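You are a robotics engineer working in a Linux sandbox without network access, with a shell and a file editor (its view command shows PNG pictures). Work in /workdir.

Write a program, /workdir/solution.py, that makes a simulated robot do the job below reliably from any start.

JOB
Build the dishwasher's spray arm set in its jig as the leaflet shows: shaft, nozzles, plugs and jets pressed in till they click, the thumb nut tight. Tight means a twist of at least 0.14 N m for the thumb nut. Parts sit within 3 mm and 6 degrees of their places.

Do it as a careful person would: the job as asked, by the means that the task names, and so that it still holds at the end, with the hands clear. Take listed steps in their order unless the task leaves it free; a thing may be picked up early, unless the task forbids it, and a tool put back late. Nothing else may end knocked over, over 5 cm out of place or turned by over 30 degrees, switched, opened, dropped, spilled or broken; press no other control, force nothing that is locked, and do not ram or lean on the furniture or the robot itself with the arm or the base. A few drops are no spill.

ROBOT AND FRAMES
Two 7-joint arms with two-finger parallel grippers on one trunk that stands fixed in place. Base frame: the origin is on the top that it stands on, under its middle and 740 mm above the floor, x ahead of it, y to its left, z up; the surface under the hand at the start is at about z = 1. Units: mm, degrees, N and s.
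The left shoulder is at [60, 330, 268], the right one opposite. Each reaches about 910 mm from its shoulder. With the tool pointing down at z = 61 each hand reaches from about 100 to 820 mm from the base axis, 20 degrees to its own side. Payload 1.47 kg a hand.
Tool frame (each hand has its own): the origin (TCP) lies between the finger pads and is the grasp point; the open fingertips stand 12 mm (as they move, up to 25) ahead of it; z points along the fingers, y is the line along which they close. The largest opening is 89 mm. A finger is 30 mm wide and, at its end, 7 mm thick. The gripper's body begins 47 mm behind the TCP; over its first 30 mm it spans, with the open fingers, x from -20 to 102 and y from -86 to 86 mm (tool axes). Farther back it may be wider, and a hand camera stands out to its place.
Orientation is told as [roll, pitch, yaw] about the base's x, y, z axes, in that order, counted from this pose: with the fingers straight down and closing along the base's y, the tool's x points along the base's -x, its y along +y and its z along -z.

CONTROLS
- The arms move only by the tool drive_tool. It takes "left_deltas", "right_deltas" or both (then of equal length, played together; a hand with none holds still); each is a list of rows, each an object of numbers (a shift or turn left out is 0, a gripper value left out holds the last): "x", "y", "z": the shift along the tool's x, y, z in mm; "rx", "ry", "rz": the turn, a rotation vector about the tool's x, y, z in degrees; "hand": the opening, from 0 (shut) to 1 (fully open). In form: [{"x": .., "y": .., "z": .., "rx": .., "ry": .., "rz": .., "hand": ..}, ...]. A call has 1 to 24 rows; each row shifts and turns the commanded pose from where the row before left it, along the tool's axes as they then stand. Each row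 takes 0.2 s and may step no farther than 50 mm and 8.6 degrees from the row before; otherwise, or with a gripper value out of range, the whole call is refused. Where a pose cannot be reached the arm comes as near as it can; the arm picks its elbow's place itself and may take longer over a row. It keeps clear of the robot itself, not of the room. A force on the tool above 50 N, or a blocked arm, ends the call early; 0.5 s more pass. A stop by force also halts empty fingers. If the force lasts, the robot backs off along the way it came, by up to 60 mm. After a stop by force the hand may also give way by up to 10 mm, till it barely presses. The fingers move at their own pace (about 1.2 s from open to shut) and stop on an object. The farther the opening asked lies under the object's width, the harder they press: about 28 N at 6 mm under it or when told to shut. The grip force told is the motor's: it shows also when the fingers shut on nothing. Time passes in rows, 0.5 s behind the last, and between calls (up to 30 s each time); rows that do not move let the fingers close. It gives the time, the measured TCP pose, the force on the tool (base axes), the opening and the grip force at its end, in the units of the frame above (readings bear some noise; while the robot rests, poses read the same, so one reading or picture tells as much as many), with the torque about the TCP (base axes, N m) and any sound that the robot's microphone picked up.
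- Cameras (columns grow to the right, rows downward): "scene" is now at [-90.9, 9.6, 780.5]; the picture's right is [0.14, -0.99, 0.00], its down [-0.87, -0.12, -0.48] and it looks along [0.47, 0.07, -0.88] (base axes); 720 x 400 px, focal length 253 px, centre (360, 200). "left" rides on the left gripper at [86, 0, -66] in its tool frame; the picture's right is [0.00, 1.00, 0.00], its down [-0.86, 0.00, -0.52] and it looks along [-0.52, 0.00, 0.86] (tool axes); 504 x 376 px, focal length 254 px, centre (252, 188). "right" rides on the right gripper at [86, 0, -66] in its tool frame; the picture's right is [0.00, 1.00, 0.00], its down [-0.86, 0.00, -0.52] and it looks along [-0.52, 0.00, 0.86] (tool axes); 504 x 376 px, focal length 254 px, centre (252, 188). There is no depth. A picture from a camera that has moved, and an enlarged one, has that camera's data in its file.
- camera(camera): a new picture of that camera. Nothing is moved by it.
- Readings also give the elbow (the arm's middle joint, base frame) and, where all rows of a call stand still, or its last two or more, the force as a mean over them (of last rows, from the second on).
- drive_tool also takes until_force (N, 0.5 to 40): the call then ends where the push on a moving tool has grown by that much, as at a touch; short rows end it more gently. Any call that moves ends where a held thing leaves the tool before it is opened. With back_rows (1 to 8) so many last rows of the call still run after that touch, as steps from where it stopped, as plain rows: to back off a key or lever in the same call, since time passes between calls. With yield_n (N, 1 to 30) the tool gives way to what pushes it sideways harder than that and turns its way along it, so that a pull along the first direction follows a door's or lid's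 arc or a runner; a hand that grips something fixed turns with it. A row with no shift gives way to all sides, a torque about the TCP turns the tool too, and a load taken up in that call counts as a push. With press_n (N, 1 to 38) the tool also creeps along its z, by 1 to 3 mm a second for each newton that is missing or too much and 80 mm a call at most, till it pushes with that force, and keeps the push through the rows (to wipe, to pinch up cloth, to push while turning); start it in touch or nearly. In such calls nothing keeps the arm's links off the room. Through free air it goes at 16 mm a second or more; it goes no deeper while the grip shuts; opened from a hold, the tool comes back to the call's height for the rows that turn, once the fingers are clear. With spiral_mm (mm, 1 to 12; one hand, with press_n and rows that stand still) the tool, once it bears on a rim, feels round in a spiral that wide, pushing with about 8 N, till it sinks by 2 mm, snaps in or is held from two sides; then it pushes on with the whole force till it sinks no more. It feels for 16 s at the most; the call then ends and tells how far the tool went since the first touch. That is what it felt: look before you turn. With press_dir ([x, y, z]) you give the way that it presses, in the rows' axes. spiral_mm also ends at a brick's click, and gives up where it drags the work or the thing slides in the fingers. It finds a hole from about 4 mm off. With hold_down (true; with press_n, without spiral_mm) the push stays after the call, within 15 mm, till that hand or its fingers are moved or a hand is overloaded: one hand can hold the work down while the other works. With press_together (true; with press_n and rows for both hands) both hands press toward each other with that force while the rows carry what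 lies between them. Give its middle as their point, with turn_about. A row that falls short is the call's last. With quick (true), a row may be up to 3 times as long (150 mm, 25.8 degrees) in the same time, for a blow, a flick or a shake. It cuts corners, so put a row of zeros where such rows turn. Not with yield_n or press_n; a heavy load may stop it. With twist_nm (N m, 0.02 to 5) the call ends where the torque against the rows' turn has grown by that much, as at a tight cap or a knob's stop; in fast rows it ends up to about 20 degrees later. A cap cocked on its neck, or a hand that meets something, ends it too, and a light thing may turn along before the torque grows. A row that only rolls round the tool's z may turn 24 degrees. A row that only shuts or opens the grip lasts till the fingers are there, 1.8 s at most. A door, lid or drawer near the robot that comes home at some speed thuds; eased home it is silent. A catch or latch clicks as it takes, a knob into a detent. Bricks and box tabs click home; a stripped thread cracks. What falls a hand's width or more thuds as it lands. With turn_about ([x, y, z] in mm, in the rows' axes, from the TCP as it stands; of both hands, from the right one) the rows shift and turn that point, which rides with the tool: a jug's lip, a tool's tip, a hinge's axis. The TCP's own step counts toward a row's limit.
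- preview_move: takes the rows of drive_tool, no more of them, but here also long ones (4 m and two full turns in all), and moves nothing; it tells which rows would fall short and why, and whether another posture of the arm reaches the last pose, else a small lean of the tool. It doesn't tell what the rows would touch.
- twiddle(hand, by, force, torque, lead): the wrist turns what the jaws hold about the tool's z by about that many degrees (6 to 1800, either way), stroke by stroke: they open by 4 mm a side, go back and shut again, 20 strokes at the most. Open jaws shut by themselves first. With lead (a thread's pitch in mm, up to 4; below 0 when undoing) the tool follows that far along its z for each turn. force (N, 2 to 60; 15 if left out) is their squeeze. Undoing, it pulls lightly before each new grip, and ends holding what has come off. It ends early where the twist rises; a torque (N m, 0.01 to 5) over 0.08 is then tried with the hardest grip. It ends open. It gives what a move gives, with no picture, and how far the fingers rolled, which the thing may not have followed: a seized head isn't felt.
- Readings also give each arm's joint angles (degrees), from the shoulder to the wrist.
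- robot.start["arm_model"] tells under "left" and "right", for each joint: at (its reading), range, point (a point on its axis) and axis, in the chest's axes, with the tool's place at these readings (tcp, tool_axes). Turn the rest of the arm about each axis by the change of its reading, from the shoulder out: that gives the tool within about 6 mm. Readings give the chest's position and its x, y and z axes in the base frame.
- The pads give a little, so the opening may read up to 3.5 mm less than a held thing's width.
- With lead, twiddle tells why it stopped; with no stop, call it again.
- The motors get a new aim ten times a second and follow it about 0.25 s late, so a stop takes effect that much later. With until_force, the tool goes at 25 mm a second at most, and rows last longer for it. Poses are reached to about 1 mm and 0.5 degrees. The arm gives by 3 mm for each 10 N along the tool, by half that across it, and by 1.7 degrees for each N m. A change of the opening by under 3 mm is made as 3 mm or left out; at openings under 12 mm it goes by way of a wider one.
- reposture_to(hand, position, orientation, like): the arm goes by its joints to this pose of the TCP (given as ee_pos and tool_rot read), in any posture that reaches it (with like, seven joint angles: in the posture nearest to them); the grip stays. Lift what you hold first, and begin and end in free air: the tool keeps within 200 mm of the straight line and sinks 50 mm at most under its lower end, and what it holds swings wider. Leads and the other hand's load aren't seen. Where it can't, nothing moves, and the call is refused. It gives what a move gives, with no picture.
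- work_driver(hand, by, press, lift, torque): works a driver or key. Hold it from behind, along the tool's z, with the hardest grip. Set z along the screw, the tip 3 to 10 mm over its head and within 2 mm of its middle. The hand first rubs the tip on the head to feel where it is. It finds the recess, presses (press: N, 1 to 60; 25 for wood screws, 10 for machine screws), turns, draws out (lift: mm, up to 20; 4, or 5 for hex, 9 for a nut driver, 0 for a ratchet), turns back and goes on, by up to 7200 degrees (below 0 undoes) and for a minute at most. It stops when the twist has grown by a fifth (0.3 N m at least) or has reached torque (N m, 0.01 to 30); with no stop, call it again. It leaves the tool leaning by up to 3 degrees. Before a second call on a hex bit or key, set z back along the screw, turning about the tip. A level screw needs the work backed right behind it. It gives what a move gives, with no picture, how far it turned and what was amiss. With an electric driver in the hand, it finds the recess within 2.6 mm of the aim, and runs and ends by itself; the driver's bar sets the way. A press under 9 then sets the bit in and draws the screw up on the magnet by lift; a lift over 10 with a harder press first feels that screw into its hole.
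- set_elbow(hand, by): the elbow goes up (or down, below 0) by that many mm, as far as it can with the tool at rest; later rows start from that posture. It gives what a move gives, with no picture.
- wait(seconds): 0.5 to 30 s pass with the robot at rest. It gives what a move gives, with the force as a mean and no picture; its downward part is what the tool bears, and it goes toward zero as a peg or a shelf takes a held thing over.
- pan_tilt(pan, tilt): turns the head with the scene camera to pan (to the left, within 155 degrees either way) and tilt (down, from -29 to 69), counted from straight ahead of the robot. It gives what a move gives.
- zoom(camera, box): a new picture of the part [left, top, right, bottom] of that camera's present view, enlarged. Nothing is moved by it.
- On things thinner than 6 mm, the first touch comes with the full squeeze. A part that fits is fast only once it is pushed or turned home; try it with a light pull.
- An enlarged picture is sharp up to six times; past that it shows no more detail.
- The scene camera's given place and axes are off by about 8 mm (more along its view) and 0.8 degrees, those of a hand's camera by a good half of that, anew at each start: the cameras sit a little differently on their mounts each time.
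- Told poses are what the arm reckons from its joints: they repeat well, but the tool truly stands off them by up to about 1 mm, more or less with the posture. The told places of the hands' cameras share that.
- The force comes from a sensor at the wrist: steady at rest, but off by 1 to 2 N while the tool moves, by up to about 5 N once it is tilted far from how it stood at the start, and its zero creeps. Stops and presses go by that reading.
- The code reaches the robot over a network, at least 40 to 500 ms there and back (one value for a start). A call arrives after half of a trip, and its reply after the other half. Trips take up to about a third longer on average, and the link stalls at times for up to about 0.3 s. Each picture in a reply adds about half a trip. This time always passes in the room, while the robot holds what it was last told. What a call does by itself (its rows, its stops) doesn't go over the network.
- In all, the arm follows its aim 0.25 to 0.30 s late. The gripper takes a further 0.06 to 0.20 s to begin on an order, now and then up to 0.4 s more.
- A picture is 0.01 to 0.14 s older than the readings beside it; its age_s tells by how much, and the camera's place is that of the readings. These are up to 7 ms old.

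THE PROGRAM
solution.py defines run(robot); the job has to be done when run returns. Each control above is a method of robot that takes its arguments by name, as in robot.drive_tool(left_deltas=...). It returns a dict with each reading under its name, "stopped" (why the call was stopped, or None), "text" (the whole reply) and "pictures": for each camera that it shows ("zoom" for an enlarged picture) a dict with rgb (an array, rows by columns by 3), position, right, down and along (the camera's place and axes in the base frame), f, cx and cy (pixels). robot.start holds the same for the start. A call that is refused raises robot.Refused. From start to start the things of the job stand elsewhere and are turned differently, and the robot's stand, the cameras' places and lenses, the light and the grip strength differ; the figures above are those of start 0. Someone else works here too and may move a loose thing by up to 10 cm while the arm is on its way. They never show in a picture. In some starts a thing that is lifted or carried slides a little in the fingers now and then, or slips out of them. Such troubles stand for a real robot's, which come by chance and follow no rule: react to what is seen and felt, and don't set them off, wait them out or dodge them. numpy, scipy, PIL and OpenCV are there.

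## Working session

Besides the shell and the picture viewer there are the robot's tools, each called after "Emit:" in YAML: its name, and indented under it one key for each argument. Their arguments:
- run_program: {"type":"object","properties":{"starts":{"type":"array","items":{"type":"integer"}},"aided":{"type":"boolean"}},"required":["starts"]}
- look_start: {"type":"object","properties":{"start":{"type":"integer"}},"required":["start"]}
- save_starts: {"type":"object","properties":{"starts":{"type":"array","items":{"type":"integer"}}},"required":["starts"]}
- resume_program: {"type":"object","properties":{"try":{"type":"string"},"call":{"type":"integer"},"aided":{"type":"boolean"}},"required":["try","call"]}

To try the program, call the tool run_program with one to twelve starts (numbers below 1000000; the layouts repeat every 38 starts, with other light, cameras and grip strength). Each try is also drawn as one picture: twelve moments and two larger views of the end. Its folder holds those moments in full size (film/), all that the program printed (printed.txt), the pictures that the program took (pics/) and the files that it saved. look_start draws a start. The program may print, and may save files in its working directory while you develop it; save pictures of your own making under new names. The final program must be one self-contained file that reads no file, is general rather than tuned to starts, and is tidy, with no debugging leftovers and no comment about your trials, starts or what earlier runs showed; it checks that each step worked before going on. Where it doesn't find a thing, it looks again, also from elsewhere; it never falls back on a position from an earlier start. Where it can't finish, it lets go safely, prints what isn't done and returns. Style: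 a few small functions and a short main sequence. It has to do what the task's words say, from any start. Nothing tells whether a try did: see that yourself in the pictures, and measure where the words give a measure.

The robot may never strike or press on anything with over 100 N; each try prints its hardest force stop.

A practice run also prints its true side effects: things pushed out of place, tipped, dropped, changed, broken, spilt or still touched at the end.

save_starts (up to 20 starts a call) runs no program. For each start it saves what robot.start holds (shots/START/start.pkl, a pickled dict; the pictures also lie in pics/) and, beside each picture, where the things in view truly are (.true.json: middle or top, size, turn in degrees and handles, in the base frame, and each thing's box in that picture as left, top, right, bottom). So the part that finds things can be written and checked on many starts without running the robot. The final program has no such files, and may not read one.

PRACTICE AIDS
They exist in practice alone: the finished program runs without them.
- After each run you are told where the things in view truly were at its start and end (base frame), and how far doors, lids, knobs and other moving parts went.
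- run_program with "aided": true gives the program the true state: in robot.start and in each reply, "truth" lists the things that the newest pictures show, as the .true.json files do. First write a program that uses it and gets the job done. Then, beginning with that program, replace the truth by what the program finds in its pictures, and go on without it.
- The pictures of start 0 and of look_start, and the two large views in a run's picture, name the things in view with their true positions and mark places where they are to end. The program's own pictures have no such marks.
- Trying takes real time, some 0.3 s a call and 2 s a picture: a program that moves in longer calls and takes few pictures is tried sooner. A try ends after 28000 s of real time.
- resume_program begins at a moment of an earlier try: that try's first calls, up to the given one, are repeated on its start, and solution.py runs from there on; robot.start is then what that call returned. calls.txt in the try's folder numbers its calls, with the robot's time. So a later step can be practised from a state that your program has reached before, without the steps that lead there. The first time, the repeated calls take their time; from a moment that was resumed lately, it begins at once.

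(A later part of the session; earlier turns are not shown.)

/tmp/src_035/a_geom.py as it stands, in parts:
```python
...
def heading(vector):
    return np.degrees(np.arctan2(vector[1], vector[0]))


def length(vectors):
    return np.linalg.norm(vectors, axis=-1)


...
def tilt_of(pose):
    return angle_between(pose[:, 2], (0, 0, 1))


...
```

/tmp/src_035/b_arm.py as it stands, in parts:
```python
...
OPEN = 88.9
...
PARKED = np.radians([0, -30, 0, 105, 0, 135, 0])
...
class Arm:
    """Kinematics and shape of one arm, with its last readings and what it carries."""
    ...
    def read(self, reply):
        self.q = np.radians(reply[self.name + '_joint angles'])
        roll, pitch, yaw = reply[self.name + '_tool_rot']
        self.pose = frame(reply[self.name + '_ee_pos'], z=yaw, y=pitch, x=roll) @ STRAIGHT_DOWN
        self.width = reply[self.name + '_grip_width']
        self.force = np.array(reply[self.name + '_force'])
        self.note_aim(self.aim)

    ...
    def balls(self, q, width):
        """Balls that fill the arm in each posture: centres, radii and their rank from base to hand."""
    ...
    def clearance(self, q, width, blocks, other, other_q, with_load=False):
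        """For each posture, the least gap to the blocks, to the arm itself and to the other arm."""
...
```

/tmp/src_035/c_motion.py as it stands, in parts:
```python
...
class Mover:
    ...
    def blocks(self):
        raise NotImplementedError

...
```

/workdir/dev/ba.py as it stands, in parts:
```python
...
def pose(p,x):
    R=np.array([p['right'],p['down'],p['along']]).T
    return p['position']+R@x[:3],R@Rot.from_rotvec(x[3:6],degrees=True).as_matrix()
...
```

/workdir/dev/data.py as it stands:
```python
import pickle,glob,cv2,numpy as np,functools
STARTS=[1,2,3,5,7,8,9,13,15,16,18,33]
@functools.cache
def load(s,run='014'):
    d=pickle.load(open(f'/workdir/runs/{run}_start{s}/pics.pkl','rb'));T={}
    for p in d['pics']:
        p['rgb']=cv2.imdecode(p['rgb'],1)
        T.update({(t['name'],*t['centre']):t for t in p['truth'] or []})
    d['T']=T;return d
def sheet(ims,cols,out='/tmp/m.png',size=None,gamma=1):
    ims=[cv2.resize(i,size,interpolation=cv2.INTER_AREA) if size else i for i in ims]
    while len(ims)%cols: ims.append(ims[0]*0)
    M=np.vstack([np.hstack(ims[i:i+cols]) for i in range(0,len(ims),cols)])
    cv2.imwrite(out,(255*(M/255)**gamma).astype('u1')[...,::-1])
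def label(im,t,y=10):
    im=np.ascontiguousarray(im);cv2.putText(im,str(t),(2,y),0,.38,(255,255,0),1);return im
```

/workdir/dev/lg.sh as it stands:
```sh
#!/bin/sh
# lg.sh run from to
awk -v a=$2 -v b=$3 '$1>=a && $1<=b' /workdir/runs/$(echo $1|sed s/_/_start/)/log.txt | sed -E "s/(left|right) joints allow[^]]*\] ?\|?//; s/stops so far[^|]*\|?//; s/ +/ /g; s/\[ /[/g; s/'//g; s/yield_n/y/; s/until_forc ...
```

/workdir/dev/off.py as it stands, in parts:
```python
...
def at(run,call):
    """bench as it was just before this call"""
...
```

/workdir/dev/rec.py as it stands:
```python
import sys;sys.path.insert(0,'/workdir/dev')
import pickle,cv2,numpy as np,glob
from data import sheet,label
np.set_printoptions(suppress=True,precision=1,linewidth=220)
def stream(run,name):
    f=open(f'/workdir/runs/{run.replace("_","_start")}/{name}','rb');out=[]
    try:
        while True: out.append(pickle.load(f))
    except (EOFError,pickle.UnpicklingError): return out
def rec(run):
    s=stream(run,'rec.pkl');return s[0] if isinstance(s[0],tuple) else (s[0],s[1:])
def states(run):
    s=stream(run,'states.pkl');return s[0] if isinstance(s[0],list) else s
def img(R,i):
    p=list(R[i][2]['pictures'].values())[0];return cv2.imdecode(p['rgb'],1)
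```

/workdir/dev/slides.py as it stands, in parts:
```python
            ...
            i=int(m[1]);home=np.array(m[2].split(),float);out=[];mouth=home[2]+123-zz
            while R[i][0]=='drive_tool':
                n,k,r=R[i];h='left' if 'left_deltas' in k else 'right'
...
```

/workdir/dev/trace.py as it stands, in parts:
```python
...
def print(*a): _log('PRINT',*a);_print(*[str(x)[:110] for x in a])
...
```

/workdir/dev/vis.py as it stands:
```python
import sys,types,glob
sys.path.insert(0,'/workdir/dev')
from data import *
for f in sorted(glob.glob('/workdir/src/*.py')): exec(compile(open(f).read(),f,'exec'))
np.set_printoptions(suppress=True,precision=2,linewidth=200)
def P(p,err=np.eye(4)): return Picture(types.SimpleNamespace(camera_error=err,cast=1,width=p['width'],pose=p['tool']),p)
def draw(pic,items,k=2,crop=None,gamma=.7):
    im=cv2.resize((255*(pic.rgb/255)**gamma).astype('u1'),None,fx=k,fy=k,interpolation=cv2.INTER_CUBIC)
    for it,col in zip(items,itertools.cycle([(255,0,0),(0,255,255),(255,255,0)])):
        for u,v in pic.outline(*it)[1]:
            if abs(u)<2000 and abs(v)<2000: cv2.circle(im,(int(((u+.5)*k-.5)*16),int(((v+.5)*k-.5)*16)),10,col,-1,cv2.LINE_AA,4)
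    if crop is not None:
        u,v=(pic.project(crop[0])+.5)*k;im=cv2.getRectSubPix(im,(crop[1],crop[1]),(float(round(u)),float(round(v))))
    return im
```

```bash
cd /workdir && cat > /tmp/a.py <<'E'
exec(open('/workdir/dev/off.py').read())
np.set_printoptions(precision=1,suppress=True,linewidth=160)
st,R=rec('035_117')
for i,(n,k,r) in enumerate(R):
    if n=='reposture_to' and i>60:
        h=k['hand'];print(i,h,np.round(k['position']),np.round(k['orientation']),np.round(k['like']),'->',r[h+'_ee_pos'],r[h+'_joint angles'],r[h+'_elbow'],r['time_s'])
print(R[-2][2]['text'][:1500])
E
python3 /tmp/a.py; cat dev/trace.py
```

```text
61 right [ 212. -330.  460.] [   0.  -30. -180.] [  0. -30.   0. 105.   0. 135.   0.] -> [211.3, -329.1, 460.5] [-1.1, -30.0, 0.9, 104.9, 0.1, 135.2, -0.4] [-41.0, -326.9, 547.9] 135.8
62 left [650. 422. 239.] [   0.   31. -120.] [ -6.  13.   6. 105. -37.  50.  81.] -> [651.0, 422.1, 238.7] [-2.9, 13.6, 2.0, 105.2, -35.7, 50.0, 79.7] [179.9, 334.0, 540.9] 140.7
65 left [212. 330. 460.] [   0.  -30. -180.] [  0. -30.   0. 105.   0. 135.   0.] -> [212.5, 330.2, 460.4] [0.3, -29.9, -0.2, 104.9, -0.1, 135.0, 0.1] [-41.1, 331.0, 547.8] 149.0
66 right [ 132. -225.  318.] [   0.   16. -120.] [ 56. -90.  -1. 155.   0.  99.  -4.] -> [132.2, -225.7, 317.9] [54.0, -89.8, -1.1, 155.2, 0.8, 98.8, -5.9] [-111.1, -567.0, 321.9] 151.9
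70 right [ 212. -330.  460.] [   0.  -30. -180.] [  0. -30.   0. 105.   0. 135.   0.] -> [212.1, -330.2, 460.5] [-0.1, -30.1, 0.0, 104.9, 0.0, 135.0, 0.1] [-41.9, -330.3, 548.0] 160.3
71 left [121. 394. 490.] [ -10.    9. -127.] [-18. -60.   3. 113. -13. 126.  30.] -> [120.7, 394.6, 489.7] [10.7, -59.8, -1.2, 111.6, -17.5, 131.7, 53.0] [-163.0, 373.1, 460.8] 162.7
72 left [ 50. 417. 319.] [  0.  31. -90.] [ -27. -110.   10.  157.  -20.  117.   49.] -> [50.3, 416.6, 318.5] [-1.8, -105.2, 12.9, 154.8, -23.1, 125.4, 70.6] [-236.1, 309.1, 240.8] 164.5
79 left [103. 352. 508.] [   4.   17. -127.] [ -5. -70.   4. 112.  -8. 124.  43.] -> [103.0, 352.4, 508.8] [-6.5, -70.4, 3.9, 111.7, -7.9, 123.7, 42.3] [-196.0, 297.1, 415.9] 178.8
80 left [212. 330. 460.] [   0.  -30. -180.] [  0. -30.   0. 105.   0. 135.   0.] -> [212.7, 329.6, 459.9] [0.0, -30.0, 0.0, 105.0, 0.1, 134.9, -0.2] [-40.9, 330.1, 548.0] 180.6
81 right [ 551. -444.  319.] [  0.  31. 180.] [-16. -16.   1. 130.  14.  36. -24.] -> [550.8, -444.0, 318.5] [-16.5, -15.6, 1.1, 129.8, 14.0, 36.8, -24.5] [33.0, -321.1, 563.8] 183.4
89 right [ 212. -330.  460.] [   0.  -30. -180.] [  0. -30.   0. 105.   0. 135.   0.] -> [212.0, -329.4, 459.8] [-0.4, -30.3, 0.3, 105.1, 0.1, 134.8, 0.0] [-41.7, -329.0, 547.9] 198.5
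90 left [196. 256. 319.] [   0.   31. -150.] [ 13. -90.  26. 156.   3.  92.  49.] -> [189.4, 257.4, 329.7] [23.9, -78.1, 20.7, 150.6, -4.3, 96.9, 55.6] [-199.9, 425.0, 376.1] 200.6
91 left [212. 330. 460.] [   0.  -30. -180.] [  0. -30.   0. 105.   0. 135.   0.] -> [212.5, 330.4, 460.2] [0.1, -30.1, -0.2, 104.9, 0.0, 134.9, 0.0] [-41.0, 330.1, 547.8] 202.6
time_s: 200.6
left_ee_pos: [189.4, 257.4, 329.7]
left_tool_rot: [-6.3, 25.6, -155.0]
left_force: [0.4, 0.1, 0.1]
left_wrist_torque: [-0.01, 0.02, 0.02]
left_grip_width: 88.8
left_grip_force: 0.1
left_joint angles: [23.9, -78.1, 20.7, 150.6, -4.3, 96.9, 55.6]
left_elbow: [-199.9, 425.0, 376.1]
right_ee_pos: [212.2, -329.3, 459.5]
right_tool_rot: [0.1, -29.8, 179.9]
right_force: [0.4, 0.2, 0.1]
right_wrist_torque: [-0.02, 0.06, 0.01]
right_grip_width: 88.8
right_grip_force: 0.1
right_joint angles: [-0.4, -30.2, 0.3, 105.1, 0.1, 134.8, 0.0]
right_elbow: [-41.7, -329.0, 547.9]
the left forearm leant on something, up to 37 N
chest position: [0.1, -0.0, 268.1]
chest axes: [[1.0, 0.0, -0.0001], [0.0, 1.0, 0.0003], [0.0001, -0.0003, 1.0]]
hardest press of base, trunk or arm so far: 36 N
stops so far: 1
stopped (left hand): the arm was blocked (forearm on something outside); the commanded pose is now the measured one


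# ======== DEV TRACE
import pickle as _pk, time as _tm, traceback as _tb
np.set_printoptions(suppress=True, precision=1, linewidth=250)
_LOG=[];_REC=[];_T=[0]
def _log(*a):
    with open('log.txt','a') as f: f.write(f'{len(_REC):4d} {_T[0]:6.1f} '+' '.join(map(str,a))+'\n')
def _put(name,x):
    with open(name,'ab') as f: _pk.dump(x,f)
def _six(a,b=None):
    d=a if b is None else a@inverse(b);return f"{a[:3,3]-(0 if b is None else b[:3,3])} r{Rotation.from_matrix(d[:3,:3]).as_rotvec(degrees=True)}"
class _Proxy:
    def __init__(s,r): s._r=r;s.start=r.start;s.Refused=r.Refused
    def __getattr__(s,n):
        def f(**k):
            _snap()
            try: r=getattr(s._r,n)(**k)
            except s.Refused as e: _REC.append((n,k,str(e)));_put('rec.pkl',_REC[-1]);_log('   REFUSED',n,str(e)[:200]);raise
            keep=dict(r);keep['pictures']={c:dict(p,rgb=cv2.imencode('.png',p['rgb'])[1]) for c,p in r.get('pictures',{}).items() if n in('camera','zoom')}
            _put('rec.pkl',(n,k,keep));_REC.append((n,k,dict(keep,pictures=0,truth=0,text=0)));_T[0]=r.get('time_s',_T[0])
            h=k.get('hand') or ('left' if 'left_deltas' in k else 'right');x={a:b for a,b in k.items() if a not in('left_deltas','right_deltas','position','orientation','like','hand','seconds','camera','box')}
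            if 'left_ee_pos' in r:
                extra=[l[:150] for l in r['text'].split('\n') if not l.startswith(('left_','right_','chest','head pan','time_s','stops so far','left joints','right joints'))]
                extra=' | '.join(extra).replace('the force on the tool changed by as much as was asked','FORCE').split('; the commanded')[0]
                if x or extra or 'hand' in str(k.get(h+'_deltas')): _log('     ',n[:5],h[0],x or '',np.array(r[h+'_ee_pos']),np.array(r[h+'_tool_rot']),'F',np.array(r[h+'_force']),'w',r[h+'_grip_width'],round(r[h+'_grip_force']),extra)
            return r
        return f
_B=[];_ST=[]
def _snap():
    for b in _B: _put('states.pkl',dict(n=len(_REC),bench={k:(np.float16(v) if k=='doubt' and v is not None else list(v) if isinstance(v,list) else v) for k,v in vars(b).items() if k in('room','unknown','mats','spots','doubt')},things=[(t.kind.name,t.pose,t.mounted) for t in b.things],arms=[dict(q=a.q,pose=a.pose,width=a.width,camera_error=a.camera_error,cast=a.cast,hold=a.hold,load=a.load,held=a.held and a.held.kind.name) for a in b.arms]))
def _wrap(owner,name,before=None,after=None):
    g=owner if isinstance(owner,dict) else None;f=g[name] if g else getattr(owner,name)
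    def w(*a,**k):
        m=before(*a,**k) if before else None
        r=f(*a,**k)
        if after: after(m,r,*a,**k)
        return r
    g.__setitem__(name,w) if g else setattr(owner,name,w)
_G=globals()
_wrap(Bench,'__init__',None,lambda m,r,b,*x:_B.append(b))
def _th(t): return f'{t.kind.name}{t.middle.round().astype(int)}t{tilt_of(t.pose):.0f}'
_wrap(_G,'calibrate',None,lambda m,r,a,*x:_log('cal',a.name,round(r,2),_six(a.camera_error),100*a.cast))
_wrap(Bench,'scan',lambda b,a:(len(b.things),len(_REC)),lambda m,r,b,a:_log('scan',a.name,a.pose[:3,3].round(),'pics',len(_REC)-m[1],*[_th(t) for t in b.things[m[0]:]]))
_wrap(Bench,'refresh',lambda b,a,t:t.middle,lambda m,r,b,a,t:_log('  refresh',a.name,r,_th(t),t.middle-m))
_wrap(_G,'mount',lambda b,s:_log('MOUNT',s.kind.name,tuple(map(float,s.place))))
_wrap(_G,'put_down',lambda b,a,*x:_log('  PUTDOWN',a.name,a.held.kind.name,round(180-tilt_of(a.hold))))
_wrap(_G,'check_hold',lambda a,*x:a.hold,lambda m,r,a,*x:_log('  hold',r and round(r,2),_six(a.hold,m),'at',a.hold[:3,3]))
_F=[];_wrap(_G,'fit',None,lambda m,r,*x:_F.append(r))
_wrap(_G,'locate',lambda b,s,*x:s.home,lambda m,r,b,s,*x:_log('  locate',r,round(_F[-2][1],2),round(_F[-1][1],2),_six(s.home,m),'at',s.home[:3,3]))
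_wrap(_G,'is_in',None,lambda m,r,b,s,*x:_log('  is_in',r,round(_F[-1][1],2),_six(_F[-1][0],s.home)))
_wrap(_G,'come_down',lambda b,s,*x:_log('  COMEDOWN'))
_wrap(Bench,'search',lambda b,*x:len(b.things),lambda m,r,b,p,k:_log('SEARCH',p,k.name,*[_th(t) for t in b.things[m:]]))
_wrap(_G,'line_up',None,lambda m,r,b,a,s:_log('  home',over(a,s,-s.depth)[:3,3],'now',a.pose[:3,3]))
_wrap(_G,'find_hole',lambda b,a,s:(a.hold,len(_REC)),lambda m,r,b,a,s:_log('  HOLE',r,'dabs',(len(_REC)-m[1]-2)//3,'dz %.1f sunk %.1f'%((a.hold-m[0])[2,3],sunk(a,s))))
_wrap(_G,'shove',lambda b,a,f:len(_REC),lambda m,r,b,a,f:_log('  SHOVE',r,*[f"{np.array(x[2][a.name+'_force']).round().astype(int)}{x[2][a.name+'_ee_pos'][2]}" for x in _REC[m:]]))
_wrap(_G,'dislodge',lambda b,p:_log('  DISLODGE',_th(p)))
_wrap(Bench,'take_stock',lambda b:_log('STOCK'))
_print=print
def print(*a): _log('PRINT',*a);_print(*[str(x)[:110] for x in a])
_run=run
def run(robot):
    t=_tm.time();c=_tm.process_time();_put('rec.pkl',robot.start)
    try: _run(_Proxy(robot))
    except Exception: _log(_tb.format_exc());_print(_tb.format_exc()[-400:])
    _print('real',round(_tm.time()-t),'cpu',round(_tm.process_time()-c),'MB',__import__('resource').getrusage(0).ru_maxrss//1000)
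```

View /workdir/runs/035_start117/film.png

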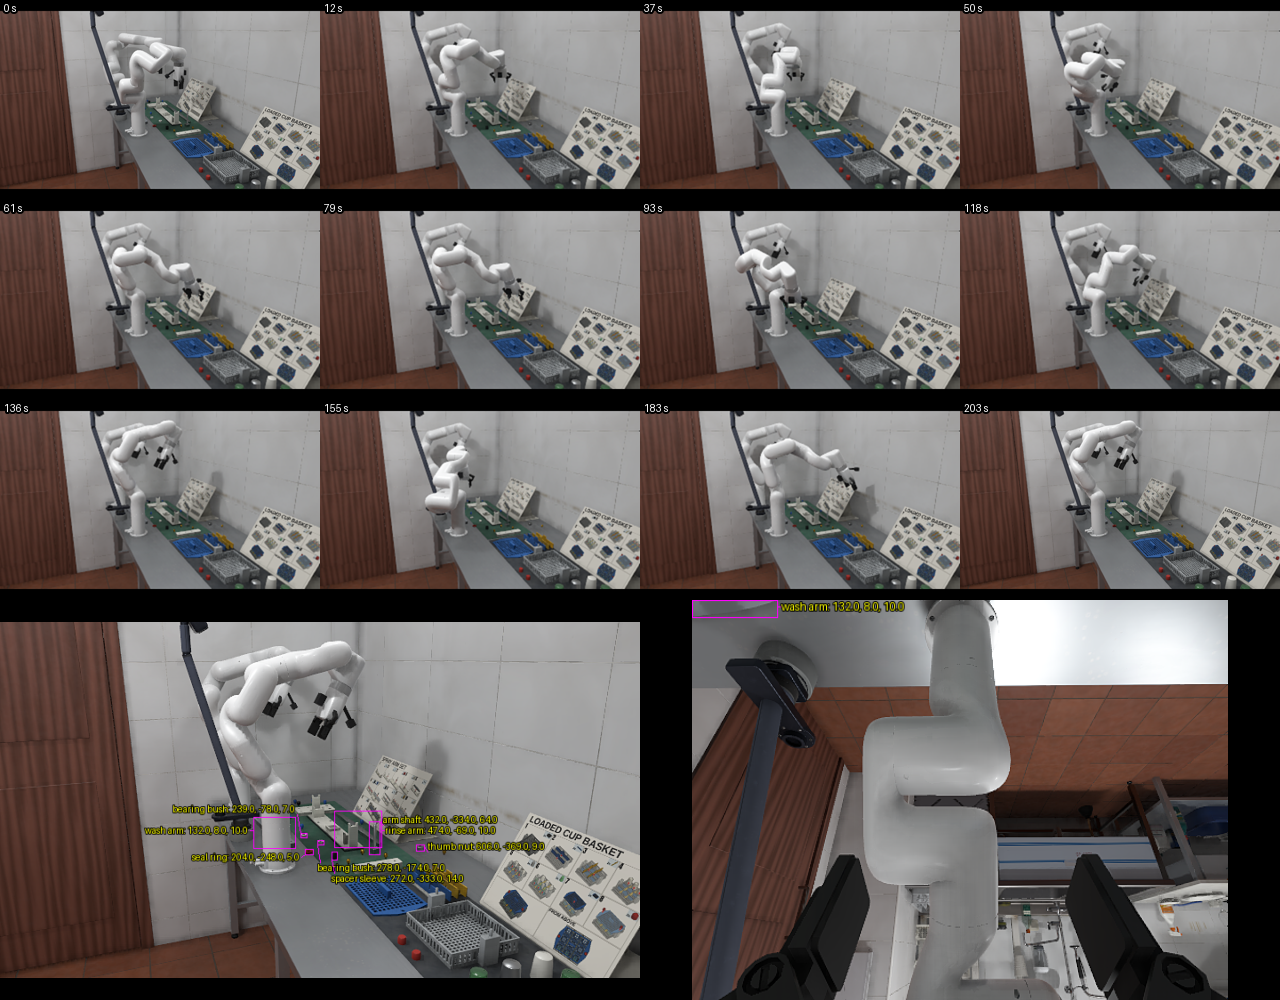

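```bash
cd /workdir && cat > /tmp/a.py <<'E'
exec(open('/workdir/dev/off.py').read())
np.set_printoptions(precision=1,suppress=True,linewidth=160)
b,R=at('035_117',90)
a=b.arms[0]
print('jig',b.jig.pose[:3,3],'wall model',b.jig.pose[1,3]+585)
for name,q in (('plan',R[90][1]['like']),('got',R[90][2]['left_joint angles']),('71p',R[71][1]['like']),('71g',R[71][2]['left_joint angles']),('72p',R[72][1]['like']),('72g',R[72][2]['left_joint angles']),('62p',R[62][1]['like']),('62g',R[62][2]['left_joint angles'])):
    c,r,k=a.balls(np.radians([q]),OPEN)
    y=c[0,:,1]+r
    print(name,np.round(q),[(int(kk),round(y[k==kk].max())) for kk in np.unique(k)], a.clearance(np.radians([q]),OPEN,b.blocks(),b.arms[1],PARKED))
    if name in('got','plan'): print(np.c_[c[0],r,k][(k>0)&(k<5)])
E
python3 /tmp/a.py; grep -h "leant" runs/0*/log.txt | cut -c1-200 | head -30; grep -l "leant" runs/0*/log.txt
```

```text
jig [370.5 -69.1   0. ] wall model 515.9035538151363
plan [ 13. -90.  26. 156.   3.  92.  49.] [(0, 406), (1, 448), (2, 482), (3, 443), (4, 308), (5, 250), (6, 321)] [19.7]
[[  60.   330.   268.1   62.     1. ]
 [  39.6  242.4  268.1   52.     1. ]
 [ -54.6  264.2  267.3   55.     1. ]
 [ -48.5  355.2  267.1   60.     1. ]
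 [-128.4  373.8  266.4   52.     1. ]
 [-196.9  389.7  265.8   58.     1. ]
 [-219.1  426.6  339.1   55.     2. ]
 [-231.1  374.   312.8   55.     2. ]
 [-242.1  325.8  288.7   55.     2. ]
 [-228.5  390.7  415.2   52.     3. ]
 [-226.   331.6  395.3   55.     3. ]
 [-165.1  304.2  422.3   50.     3. ]
 [-110.1  279.5  446.6   46.     3. ]
 [ -46.3  250.9  474.8   52.     3. ]
 [  20.3  220.9  504.3   50.     4. ]
 [  31.8  265.6  523.7   42.     4. ]]
got [ 24. -78.  21. 151.  -4.  97.  56.] [(0, 406), (1, 492), (2, 530), (3, 496), (4, 310), (5, 247), (6, 322)] [-22.6]
[[  60.   330.   268.1   62.     1. ]
 [  23.5  247.7  268.1   52.     1. ]
 [ -63.   286.   288.1   55.     1. ]
 [ -39.7  374.1  291.1   60.     1. ]
 [-113.1  406.6  308.    52.     1. ]
 [-176.1  434.4  322.5   58.     1. ]
 [-173.8  474.5  397.4   55.     2. ]
 [-200.5  425.   376.6   55.     2. ]
 [-225.   379.6  357.6   55.     2. ]
 [-178.3  444.   476.2   52.     3. ]
 [-191.4  385.1  460.1   55.     3. ]
 [-134.1  346.1  479.5   50.     3. ]
 [ -82.3  310.9  497.1   46.     3. ]
 [ -22.4  270.   517.4   52.     3. ]
 [  40.3  227.3  538.6   50.     4. ]
 [  61.   267.9  559.2   42.     4. ]]
71p [-18. -60.   3. 113. -13. 126.  30.] [(0, 406), (1, 392), (2, 371), (3, 359), (4, 397), (5, 397), (6, 477)] [37.4]
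71g [ 11. -60.  -1. 112. -18. 132.  53.] [(0, 406), (1, 430), (2, 487), (3, 489), (4, 430), (5, 397), (6, 478)] [17.6]
72p [ -27. -110.   10.  157.  -20.  117.   49.] [(0, 406), (1, 392), (2, 296), (3, 278), (4, 322), (5, 357), (6, 482)] [8.7]
72g [  -2. -105.   13.  155.  -23.  125.   71.] [(0, 406), (1, 392), (2, 422), (3, 400), (4, 350), (5, 356), (6, 482)] [8.9]
62p [ -6.  13.   6. 105. -37.  50.  81.] [(0, 406), (1, 395), (2, 453), (3, 452), (4, 423), (5, 376), (6, 482)] [30.4]
62g [ -3.  14.   2. 105. -36.  50.  80.] [(0, 406), (1, 392), (2, 449), (3, 448), (4, 422), (5, 376), (6, 482)] [29.5]
 548 1058.3       drive l {'until_force': 8} [ 583.6 -299.9   29.1] [   1.2   64.3 -178.9] F [ 1.7 -0.5 -2.2] w 27.9 0 the left wrist leant on something, up to 10 N
 549 1059.4       drive l  [ 583.3 -300.3   29.2] [   1.2   64.5 -179.1] F [ 1.8 -0.6 -2.1] w 20.7 0 the left wrist leant on something, up to 10 N
 550 1060.7       drive l  [ 535.3 -294.4   44.5] [ -0.7  63.9 179.3] F [ 2.  -0.4 -2.1] w 20.7 0 the left wrist leant on something, up to 14 N
  91  200.6       repos l  [189.4 257.4 329.7] [  -6.3   25.6 -155. ] F [0.4 0.1 0.1] w 88.8 0 the left forearm leant on something, up to 37 N | hardest press of base, trunk or arm so far: 36 N | stop
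  92  202.6       repos l  [212.5 330.4 460.2] [  0.1 -29.7 180. ] F [0.4 0.1 0. ] w 88.8 0 the left forearm leant on something, up to 14 N | hardest press of base, trunk or arm so far: 36 N
runs/025_start8/log.txt
runs/035_start117/log.txt
```

```bash
cd /workdir && cat > /tmp/dv.py <<'E'
exec(open('/workdir/dev/off.py').read())
import glob
out=[]
for d in sorted(glob.glob('runs/03[1235]_start*')):
    run=d[5:].replace('_start','_')
    try: st,R=rec(run)
    except Exception as e: print(run,e);continue
    S=states(run);jig=[s for s in S if s['things']][0]['things'][0][1][:3,3]
    arms={h:Arm(h,st) for h in('left','right')}
    prev={h:st[h+'_joint angles'] for h in arms}
    for i,(n,k,r) in enumerate(R):
        if isinstance(r,str) or 'left_ee_pos' not in r: continue
        if n=='reposture_to':
            h=k['hand'];a=arms[h]
            c,rr,rk=a.balls(np.radians([k['like'],r[h+'_joint angles']]),OPEN)
            out.append(dict(run=run,i=i,h=h,n=n,like=k['like'],got=r[h+'_joint angles'],prev=prev[h],dev=length(c[0]-c[1]).max(),wr=length((c[0,rk==4][0]-a.base)[:2]),ymax=(c[:,rk<5,1]+rr[rk<5]).max(1)-jig[1],xmax=(c[:,rk<5,0]+rr[rk<5]).max(1)-jig[0],pos=k['position']))
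        elif n=='drive_tool':
            h='left' if 'left_deltas' in k else 'right';a=arms[h]
            c,rr,rk=a.balls(np.radians([prev[h],r[h+'_joint angles']]),OPEN)
            out.append(dict(run=run,i=i,h=h,n=n,got=r[h+'_joint angles'],prev=prev[h],ymax=(c[:,rk<5,1]+rr[rk<5]).max(1)-jig[1]))
        prev={h:r[h+'_joint angles'] for h in arms}
pickle.dump(out,open('/tmp/dv.pkl','wb'))
E
time python3 /tmp/dv.py; cat > /tmp/a.py <<'E'
import pickle,numpy as np
np.set_printoptions(precision=0,suppress=True,linewidth=200)
A=pickle.load(open('/tmp/dv.pkl','rb'));O=[o for o in A if o['n']=='reposture_to']
d=np.array([o['dev'] for o in O]);print(len(d),np.percentile(d,[50,75,90,95,99,99.9,100]))
wr=np.array([o['wr'] for o in O]);q=np.array([o['like'] for o in O])
for lo,hi in ((0,50),(50,100),(100,140),(140,160),(160,200),(200,300),(300,500),(500,900)):
    m=(wr>=lo)&(wr<hi);print(lo,hi,m.sum(),np.percentile(d[m],[50,90,99,100]) if m.any() else '')
for o in sorted(O,key=lambda o:-o['dev'])[:30]: print(o['run'],o['i'],o['h'][0],round(o['dev']),'wr',round(o['wr']),np.array(o['like']),np.array(o['got']),o['ymax'])
print()
for o in sorted(A,key=lambda o:-o['ymax'][1])[:14]: print(o['run'],o['i'],o['n'],np.array(o.get('like',0)),np.array(o['got']),o['ymax'])
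E
python3 /tmp/a.py
```

```text
6697 [  2.   4.   7.  10.  19.  62. 391.]
0 50 10 [  8.  26. 121. 131.]
50 100 33 [  3.  22. 149. 206.]
100 140 60 [  4.  15. 112. 136.]
140 160 67 [  4.  16. 114. 281.]
160 200 302 [ 3.  7. 15. 26.]
200 300 2239 [ 2.  4. 10. 21.]
300 500 3201 [  3.   9.  24. 391.]
500 900 785 [  3.   6.  10. 381.]
031_5 164 l 391 wr 483 [ 56.  22.  -0. 103.   0.  56.  -3.] [ 26.  -0.  -6. 131.   1.  49.   0.] [374. 392.]
035_144 184 l 381 wr 503 [63. 21.  0. 88. -0. 72.  3.] [ 26.   6.   1. 107.   1.  67.  -7.] [426. 426.]
033_45 449 r 281 wr 141 [  68. -110.  -49.  170.  109.   34.   22.] [ 28. -74. -35. 175. 120.  82.  43.] [-176. -131.]
032_37 1179 l 206 wr 64 [ -2. -78. -11. 140.  -2.  80. 109.] [ 30. -53. -15. 117. 161. -76. -49.] [452. 534.]
035_117 72 l 136 wr 107 [ -27. -110.   10.  157.  -20.  117.   49.] [  -2. -105.   13.  155.  -23.  125.   71.] [475. 491.]
035_117 71 l 131 wr 20 [-18. -60.   3. 113. -13. 126.  30.] [ 11. -60.  -1. 112. -18. 132.  53.] [475. 558.]
035_117 90 l 95 wr 116 [ 13. -90.  26. 156.   3.  92.  49.] [ 24. -78.  21. 151.  -4.  97.  56.] [551. 599.]
032_14 157 l 47 wr 355 [ 45.  -5.  -1. 128.  -0.  58. -16.] [ 46.  -4.   3. 129.   1.  55. -16.] [384. 378.]
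035_135 561 r 42 wr 382 [ 46.   1.   0. 124.  -0.  56. -13.] [ 20.   1.  27. 124.  -0.  55. -13.] [65. 64.]
031_3 573 r 41 wr 381 [ 47.   0.   0. 124.  -0.  55. -13.] [ 21.   1.  26. 124.  -0.  56. -13.] [70. 69.]
033_55 277 l 39 wr 326 [-37.   0.  -8. 142.   1.  39. 150.] [-12.   0. -33. 141.   1.  39. 150.] [457. 458.]
031_16 502 r 39 wr 378 [ 47.   0.   0. 125.   0.  55. -12.] [ 23.   0.  25. 124.  -0.  56. -12.] [70. 71.]
031_19 72 l 36 wr 378 [ -2.  -1.   5. 124.  16.  45. -57.] [ 21.  -0. -18. 124.  16.  45. -57.] [107. 108.]
035_114 1 r 36 wr 405 [ 59.   0.  -5. 104.  22.  52. -46.] [ 36.   0.  18. 104.  22.  52. -46.] [-83. -84.]
033_46 241 l 35 wr 388 [ 47.  -1.   1. 117.   0.  65. -12.] [ 25.  -2.  23. 116.   1.  65. -12.] [376. 376.]
031_17 202 l 35 wr 325 [-37.  -0.  -8. 142.   0.  38. 149.] [-15.  -0. -31. 142.   1.  39. 149.] [457. 458.]
032_14 684 r 34 wr 397 [ 50.   2.  -1. 119.   0.  59. -41.] [ 28.   2.  21. 119.  -1.  59. -40.] [-7. -9.]
035_145 160 l 34 wr 311 [ 77.  -1.   0. 145.  -0.  36.   2.] [ 55.  -1.  22. 145.   0.  36.   2.] [325. 325.]
033_65 530 r 33 wr 398 [ 48.   2.   1. 118.   0.  60.  50.] [ 27.   2.  22. 118.  -1.  60.  50.] [ -9. -10.]
035_118 1 r 33 wr 406 [ 59.   1.  -5. 103.  22.  52. -46.] [ 38.   0.  16. 104.  22.  52. -45.] [-82. -82.]
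035_148 325 l 32 wr 364 [ 45.   1.   1. 131.  -0.  48.  15.] [ 24.   1.  22. 131.  -0.  48.  16.] [478. 478.]
032_37 1443 l 32 wr 117 [164. -70. -22. 165. -12.  95.  38.] [159. -68. -18. 165.  -9.  94.  34.] [465. 477.]
031_20 133 r 31 wr 323 [-10.   1.   1. 143.  -0.  37.  21.] [ 10.   1. -18. 143.  -0.  37.  21.] [-120. -119.]
032_14 303 r 31 wr 364 [ 69.   1. -24. 131.   1.  48. -75.] [ 49.   1.  -4. 131.   0.  48. -75.] [-48. -49.]
032_44 701 r 31 wr 396 [ 46.   2.   3. 119.  -0.  59. 140.] [ 27.   2.  23. 119.  -1.  59. 140.] [-12. -13.]
035_114 185 l 29 wr 393 [-21.  -1.  -0. 116.  -0.  65.  -6.] [ -2.  -1. -18. 116.  -0.  65.  -6.] [426. 425.]
031_5 120 r 29 wr 399 [ 50.   3.  -0. 119.   0.  59. -11.] [ 32.   3.  18. 118.  -1.  59. -10.] [-8. -8.]
035_149 859 l 28 wr 369 [-20.  -1.   0. 127.  -3.  63. -18.] [ -2.  -1. -18. 127.  -4.  63. -18.] [213. 213.]
031_3 328 l 28 wr 364 [ 45.   1.   1. 131.  -0.  48.  16.] [ 27.   1.  19. 131.  -0.  48.  16.] [476. 476.]
031_10 390 l 28 wr 367 [ 45.   1.   1. 130.  -0.  49.  15.] [ 27.   1.  19. 130.  -1.  48.  16.] [474. 474.]

035_117 90 reposture_to [ 13. -90.  26. 156.   3.  92.  49.] [ 24. -78.  21. 151.  -4.  97.  56.] [551. 599.]
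035_144 453 drive_tool 0 [ 49. -26. -59. 154. 148. -45. -59.] [562. 585.]
035_148 360 drive_tool 0 [ -96.  -23.   65.  151. -149.  -44.   63.] [577. 580.]
035_148 358 drive_tool 0 [-123.  -15.   95.  153. -149.  -29.   65.] [571. 577.]
035_148 359 drive_tool 0 [-123.  -15.   95.  153. -149.  -29.   65.] [577. 577.]
035_148 354 reposture_to [ -90.  -18.   61.  151. -155.  -40.   70.] [ -91.  -18.   62.  151. -154.  -41.   69.] [573. 576.]
032_37 1541 drive_tool 0 [ 99. -57.  -5. 162.  -7.  59.   8.] [573. 574.]
032_37 1536 reposture_to [101. -57.  -7. 162.  -9.  59.  10.] [ 99. -56.  -5. 162.  -7.  59.   8.] [572. 573.]
035_148 357 drive_tool 0 [ -94.  -17.   67.  151. -155.  -39.   72.] [575. 571.]
031_10 438 reposture_to [  21.  -41.    3.  150.   14.  100. -158.] [  23.  -41.    2.  150.   13.  100. -157.] [562. 567.]
031_10 443 drive_tool 0 [  23.  -41.    2.  150.   13.  100. -157.] [567. 567.]
031_20 47 reposture_to [  21.  -41.    3.  150.   14.  100. -158.] [  23.  -41.    2.  150.   13.  100. -157.] [560. 565.]
031_10 458 drive_tool 0 [ 92. -24. -22. 163. 166. -41. -37.] [503. 565.]
031_10 277 drive_tool 0 [ 143.  -42.  -79.  146.  128.  -57. -122.] [562. 564.]
real	0m32.827s
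user	0m27.026s
sys	0m3.544s
```

```bash
cd /workdir && cat > /tmp/a.py <<'E'
import pickle,numpy as np
np.set_printoptions(precision=0,suppress=True,linewidth=200)
A=pickle.load(open('/tmp/dv.pkl','rb'));O=[o for o in A if o['n']=='reposture_to']
C=[o for o in O if o['wr']<165]
print(len(C),sum(o['pos'][2]<110 for o in C))
for o in C:
    if o['pos'][2]<130 or o['ymax'][0]>510: print(o['run'],o['i'],o['h'][0],round(o['dev']),'wr',round(o['wr']),np.array(o['pos']),np.array(o['like']),o['ymax'])
E
python3 /tmp/a.py; grep -n -E "PRINT|DISLODGE|MOUNT|PUTDOWN" runs/035_start131/log.txt | cut -c1-150
```

```text
184 17
031_10 47 l 2 wr 71 [195. 397. 226.] [-26. -76.  -1. 165.  -0.  90. -26.] [519. 520.]
031_10 64 l 2 wr 153 [191. 217. 196.] [  6. -56.  20. 160.  20.  88.  13.] [514. 516.]
031_10 409 l 2 wr 154 [278. 395.  92.] [ -1. -41. -20. 174. -18.  46. -34.] [550. 550.]
031_10 562 r 7 wr 155 [ 265. -362.   93.] [ 34. -66. -54. 174. -52.  69. -31.] [-135. -135.]
031_12 42 l 2 wr 72 [195. 398. 226.] [-26. -75.  -1. 165.  -0.  89. -27.] [518. 518.]
031_19 168 l 18 wr 158 [268. 331.  92.] [ 46. -69. -58. 173. -56.  73. -49.] [322. 314.]
031_20 525 r 2 wr 160 [ 295. -353.   93.] [ -5. -37.  -1. 173.  -0.  44.  -5.] [-113. -114.]
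032_23 54 l 1 wr 72 [195. 398. 226.] [-26. -75.  -1. 165.  -0.  89. -26.] [518. 519.]
032_28 437 r 5 wr 152 [ 257. -418.   91.] [  9. -53. -44. 175. -42.  57. -40.] [-120. -120.]
032_33 271 l 13 wr 152 [264. 385.  94.] [ 21. -57. -46. 174. -43.  61.  16.] [248. 239.]
032_36 293 l 9 wr 154 [275. 369.  94.] [ 21. -50. -40. 174. -37.  55.   1.] [136. 129.]
032_37 894 l 4 wr 15 [191. 245. 241.] [ 33. -95.   1. 170.   0.  89.   3.] [564. 562.]
032_37 928 l 7 wr 142 [171. 197. 196.] [ 40. -54.  -2. 162.   7.  83.  38.] [535. 530.]
032_37 1286 l 4 wr 159 [150.  -4. 239.] [ 78. -48.  -8. 165.   7.  33. -23.] [551. 550.]
032_37 1351 l 9 wr 129 [194. 137. 241.] [ 56. -60.  10. 161.  -6.  71.  64.] [565. 561.]
032_37 1536 l 12 wr 137 [ 50.  53. 241.] [101. -57.  -7. 162.  -9.  59.  10.] [572. 573.]
032_44 594 r 10 wr 150 [ 252. -392.   91.] [ 25. -70. -56. 175. -55.  72. -39.] [-228. -228.]
032_51 40 l 13 wr 147 [110. 472. 241.] [ -52.  -58.  -17.  154.   -7.   96. -150.] [512. 515.]
032_51 283 l 1 wr 161 [210. 368. 124.] [-17. -43.  -2. 169.   2.  73.  10.] [443. 443.]
033_40 151 l 3 wr 155 [284. 307.  92.] [ 28. -43. -29. 174. -27.  49. -65.] [211. 212.]
033_45 609 r 1 wr 153 [ 224. -480.   93.] [-18. -45. -31. 174. -29.  51.  -6.] [-100. -101.]
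033_52 157 l 5 wr 157 [168. 108. 192.] [ 66. -50.  -6. 163.   1.  64. -58.] [557. 554.]
033_52 324 l 4 wr 159 [183. 104. 192.] [ 59. -48.   0. 163.   4.  61. -33.] [543. 540.]
033_52 326 l 2 wr 100 [227. 218. 192.] [ 34. -68.   1. 170.   0.  72.   4.] [542. 541.]
033_52 561 l 5 wr 160 [199. 108. 192.] [ 58. -48.  -0. 163.  -0.  59.  -2.] [541. 538.]
033_52 579 l 2 wr 38 [164. 273. 226.] [ 29. -86.  -0. 167.  -0.  98.  -1.] [545. 546.]
033_52 718 l 4 wr 159 [183. 104. 192.] [ 59. -48.   0. 163.   4.  61. -33.] [543. 541.]
033_52 721 l 3 wr 99 [216. 207. 192.] [ 40. -68.  -4. 170.  -1.  72. -22.] [564. 562.]
033_65 330 r 15 wr 150 [  90. -125.   96.] [ 121.  -63.  -50.  174.  -49.   67. -108.] [-159. -161.]
033_70 296 l 1 wr 154 [217. 490.  92.] [-28. -41. -22. 174. -21.  48. -46.] [301. 301.]
035_117 90 l 95 wr 116 [196. 256. 319.] [ 13. -90.  26. 156.   3.  92.  49.] [551. 599.]
035_135 50 l 1 wr 72 [195. 398. 226.] [-26. -75.  -1. 165.  -0.  89. -26.] [518. 518.]
035_144 671 r 14 wr 152 [ 106. -124.   86.] [112. -54. -46. 175. -44.  58. -57.] [-117. -120.]
035_145 316 l 23 wr 152 [132. 139.  92.] [112. -66. -54. 174. -52.  69. -28.] [531. 531.]
035_145 324 l 21 wr 152 [132. 135.  92.] [108. -59. -49. 174. -47.  64.  -2.] [525. 523.]
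035_148 650 r 7 wr 153 [ 257. -418.   85.] [  7. -49. -42. 175. -39.  53.  47.] [-117. -117.]
035_149 176 l 18 wr 151 [261. 327.  92.] [ 46. -72. -57. 175. -56.  75. -49.] [327. 319.]
12:  67  135.5 MOUNT shaft (0.0, 0.0, 14.0)
24:  93  178.2 MOUNT seal ring (0.0, 0.0, 20.0)
39: 116  215.1 MOUNT bush (0.0, 0.0, 28.0)
54: 139  252.2 MOUNT wash arm (0.0, 0.0, 38.0)
69: 165  293.9 MOUNT plug (0.0, -167.0, 12.0)
82: 192  336.5 MOUNT plug (0.0, 167.0, 12.0)
95: 218  375.0 MOUNT nozzle (0.0, -45.0, 12.0)
101: 227  387.4 PRINT Setback: the fingers missed the nozzle
114: 257  428.2 MOUNT nozzle (0.0, 45.0, 12.0)
127: 286  470.7 MOUNT nozzle (0.0, -85.0, 12.0)
140: 315  515.5 MOUNT nozzle (0.0, 85.0, 12.0)
155: 348  564.2 MOUNT nozzle (0.0, -125.0, 12.0)
160: 357  578.0   PUTDOWN left nozzle 130
167: 372  609.9   PUTDOWN left nozzle 64
182: 410  678.1 MOUNT nozzle (0.0, 125.0, 12.0)
187: 420  696.4   DISLODGE nozzle[387 247  10]t90
195: 429  728.2 PRINT Setback: no grasp fits the nozzle as it lay
199: 437  740.5   DISLODGE nozzle[391 225  10]t90
207: 446  773.6 PRINT Setback: no grasp fits the nozzle as it lay
211: 452  782.8   DISLODGE nozzle[393 201  10]t90
219: 461  815.2 PRINT Setback: no grasp fits the nozzle as it lay
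223: 471  829.7   DISLODGE nozzle[394 225  10]t90
231: 480  862.8 PRINT Setback: no grasp fits the nozzle as it lay
235: 488  878.2   DISLODGE nozzle[392 251  10]t89
243: 499  915.8 PRINT Setback: no grasp fits the nozzle as it lay
247: 509  936.8   DISLODGE nozzle[393 226  10]t90
255: 519  974.3 PRINT Setback: no grasp fits the nozzle as it lay
258: 532  995.2   DISLODGE nozzle[393 251  10]t90
266: 541 1030.1 PRINT Setback: no grasp fits the nozzle as it lay
271: 550 1045.6   DISLODGE nozzle[393 226  10]t90
279: 559 1078.6 PRINT Setback: no grasp fits the nozzle as it lay
284: 573 1105.1 PRINT Setback: the fingers missed the nozzle
289: 583 1123.7   DISLODGE nozzle[391 251  10]t90
297: 593 1161.5 PRINT Setback: no grasp fits the nozzle as it lay
304: 614 1197.1   PUTDOWN left nozzle 64
319: 648 1262.5 MOUNT sleeve (0.0, 0.0, 58.0)
325: 660 1281.1   PUTDOWN left sleeve 0
342: 688 1337.5 MOUNT rinse arm (0.0, 0.0, 82.0)
359: 712 1372.0 MOUNT jet (0.0, -75.0, 8.0)
372: 739 1412.6 MOUNT jet (0.0, -165.0, 8.0)
385: 765 1450.7 MOUNT jet (0.0, 75.0, 8.0)
398: 793 1489.6 MOUNT jet (0.0, 165.0, 8.0)
411: 821 1531.7 MOUNT bush (0.0, 0.0, 98.0)
426: 845 1570.7 MOUNT thumb nut (0.0, 0.0, 108.0)
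431: 854 1593.1   PUTDOWN left thumb nut 12
```

```bash
cd /workdir && cat dev/ed.py; cat dev/vis.py | head -60; sh dev/lg.sh 035_131 410 447 170; cat > /tmp/a.py <<'E'
exec(open('/workdir/dev/off.py').read())
np.set_printoptions(precision=1,suppress=True,linewidth=160)
b,R=at('035_131',420)
for t in b.things: print(t.kind.name,t.middle,round(heading(t.pose[:,0])),round(tilt_of(t.pose)),round(heading(t.pose[:,2])),t.mounted)
E
python3 /tmp/a.py
```

```text
def sub(f,*pairs):
    import glob
    f=glob.glob('/workdir/src/'+f+'*')[0] if '/' not in f else f
    s=open(f).read()
    for a,b in zip(pairs[::2],pairs[1::2]):
        assert s.count(a)==1,(f,a,s.count(a)); s=s.replace(a,b)
    open(f,'w').write(s)
def fn(f,name,new):
    """replace a def/class by name"""
    import glob,ast
    f=glob.glob('/workdir/src/'+f+'*')[0];s=open(f).read();L=s.split('\n')
    n=[n for n in ast.walk(ast.parse(s)) if getattr(n,'name',None)==name and hasattr(n,'body')];assert len(n)==1,(name,len(n));n=n[0]
    a=min([n.lineno]+[d.lineno for d in n.decorator_list]);b=n.end_lineno
    if not new.strip():
        while b<len(L) and not L[b].strip(): b+=1
    L[a-1:b]=new.strip('\n').split('\n') if new.strip() else []
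    open(f,'w').write('\n'.join(L))
import sys,types,glob
sys.path.insert(0,'/workdir/dev')
from data import *
for f in sorted(glob.glob('/workdir/src/*.py')): exec(compile(open(f).read(),f,'exec'))
np.set_printoptions(suppress=True,precision=2,linewidth=200)
def P(p,err=np.eye(4)): return Picture(types.SimpleNamespace(camera_error=err,cast=1,width=p['width'],pose=p['tool']),p)
def draw(pic,items,k=2,crop=None,gamma=.7):
    im=cv2.resize((255*(pic.rgb/255)**gamma).astype('u1'),None,fx=k,fy=k,interpolation=cv2.INTER_CUBIC)
    for it,col in zip(items,itertools.cycle([(255,0,0),(0,255,255),(255,255,0)])):
        for u,v in pic.outline(*it)[1]:
            if abs(u)<2000 and abs(v)<2000: cv2.circle(im,(int(((u+.5)*k-.5)*16),int(((v+.5)*k-.5)*16)),10,col,-1,cv2.LINE_AA,4)
    if crop is not None:
        u,v=(pic.project(crop[0])+.5)*k;im=cv2.getRectSubPix(im,(crop[1],crop[1]),(float(round(u)),float(round(v))))
    return im
 410 678.1 MOUNT nozzle (0.0, 125.0, 12.0)
 411 680.9 drive l [318.6 58. 162.3] [-0.1 0.8 -0.7] F [0. -0.3 0.4] w 88.8 0 
 416 682.8 scan left [410. 376. 239.] pics 4 nozzle[386 249 10]t90
 418 693.8 drive r [212. -330.1 460. ] [-0.1 -29.9 -179.9] F [0.8 0. 0.1] w 88.8 0 
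 420 696.4 refresh right True nozzle[387 247 10]t90 [0.4 -2.5 0. ]
 420 696.4 DISLODGE nozzle[387 247 10]t90
 421 708.1 drive r [422.1 228.4 137.6] [0.2 -4.1 150. ] F [-0.3 0.6 0.2] w 31.3 0 
 423 713.8 drive r {uf: 6} [386.9 247.3 28.9] [0.2 0. 177.2] F [-0.5 0.7 -0.4] w 31.3 0 
 424 715.0 drive r [386.8 247.2 29.7] [0.2 0. 177.7] F [-0.5 0.9 0.1] w 22.1 27 
 425 718.9 drive r {uf: 6} [386.4 246.9 59.6] [0.2 0. 177.7] F [-0.4 0.7 -0.3] w 22.1 28 
 426 722.1 drive r {uf: 6} [393.5 223.1 59.7] [0.2 0. 177.7] F [-0.7 1. 0. ] w 22.1 28 
 427 725.9 drive r {uf: 6} [393.6 223.1 29.6] [0.2 0. 177.7] F [-0.7 0.7 0.4] w 22.1 28 
 428 727.2 drive r [393.6 223.1 29.5] [0.2 0. 177.7] F [-0.6 0.7 0. ] w 30.9 0 
 429 728.2 PRINT Setback: no grasp fits the nozzle as it lay
 430 730.5 drive r [393.8 223.4 59.5] [0.2 0. 177.7] F [-0.4 0.8 0.1] w 88.4 0 
 434 732.5 scan right [370. 247. 238.] pics 3 nozzle[392 224 10]t90
 437 740.5 refresh right True nozzle[391 225 10]t90 [-0.6 0.3 0. ]
 437 740.5 DISLODGE nozzle[391 225 10]t90
 438 752.1 drive r [391.6 266.2 138.4] [0.1 -4. -90.2] F [-0.3 0.8 -0.1] w 30.4 0 
 440 759.2 drive r {uf: 6} [391.5 224.5 29.5] [0.1 -0.1 177.4] F [-0.5 0.9 0.1] w 30.4 0 
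 441 760.4 drive r [391.5 224.4 29.5] [0.1 -0.1 177.4] F [-0.5 0.6 0.4] w 22.9 28 
 442 764.2 drive r {uf: 6} [391.4 224.9 59.8] [0.1 -0.1 177.4] F [-0.5 0.6 -0.1] w 22.9 28 
 443 767.5 drive r {uf: 6} [392.2 200.1 60. ] [0.1 -0.1 177.4] F [-0.5 0.7 0. ] w 22.9 28 
 444 771.3 drive r {uf: 6} [391.5 200.3 29.5] [0.1 -0.1 177.4] F [-0.8 0.1 1. ] w 22.9 28 
 445 772.6 drive r [391.5 200.3 29.4] [0.1 -0.1 177.4] F [-0.5 0.5 0.3] w 30.4 0 
 446 773.6 PRINT Setback: no grasp fits the nozzle as it lay
 447 776.1 drive r [391.9 199.9 59. ] [0.1 -0.1 177.4] F [-0.6 0.8 -0.1] w 88.4 0 
jig [318.3 179.5  14. ] 0 0 0 True
leaflet [499.9 183.2   0. ] 1 25 1 False
nozzle holder [329.  497.9  18. ] -90 0 0 False
rinse arm [437.5 119.7  18. ] -2 0 0 False
jet holder [ 330.6 -211.8   18. ] -90 0 0 False
bush [ 537.6 -198.4    5.2] 0 0 158 False
jet [ 473.4 -199.9   12.5] 0 1 160 False
jet [ 417.2 -168.6   12.5] 0 0 70 False
thumb nut [562.7 -67.8   8.6] 0 0 10 False
sleeve [158.1  43.2  12.7] -179 89 149 False
jet [ 111.8 -108.1   10.5] 0 0 -53 False
jet [ 153.5 -105.6   10.5] 0 1 -17 False
shaft [318.3 179.5  29. ] 0 0 0 True
seal ring [318.3 179.5  38.2] 0 0 0 True
bush [318.3 179.5  47.2] 0 0 0 True
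wash arm [318.3 179.5  72. ] 0 0 0 True
plug [317.1  12.5  75. ] 0 0 0 True
plug [319.6 346.5  75. ] 0 0 0 True
nozzle [318.  134.5  75. ] 0 0 0 True
nozzle [318.7 224.5  75. ] 0 0 0 True
nozzle [317.7  94.5  75. ] 0 0 0 True
nozzle [319.  264.5  75. ] 0 0 0 True
nozzle [317.4  54.5  75. ] 0 0 0 True
nozzle [386.7 246.9  10. ] 87 90 88 False
```

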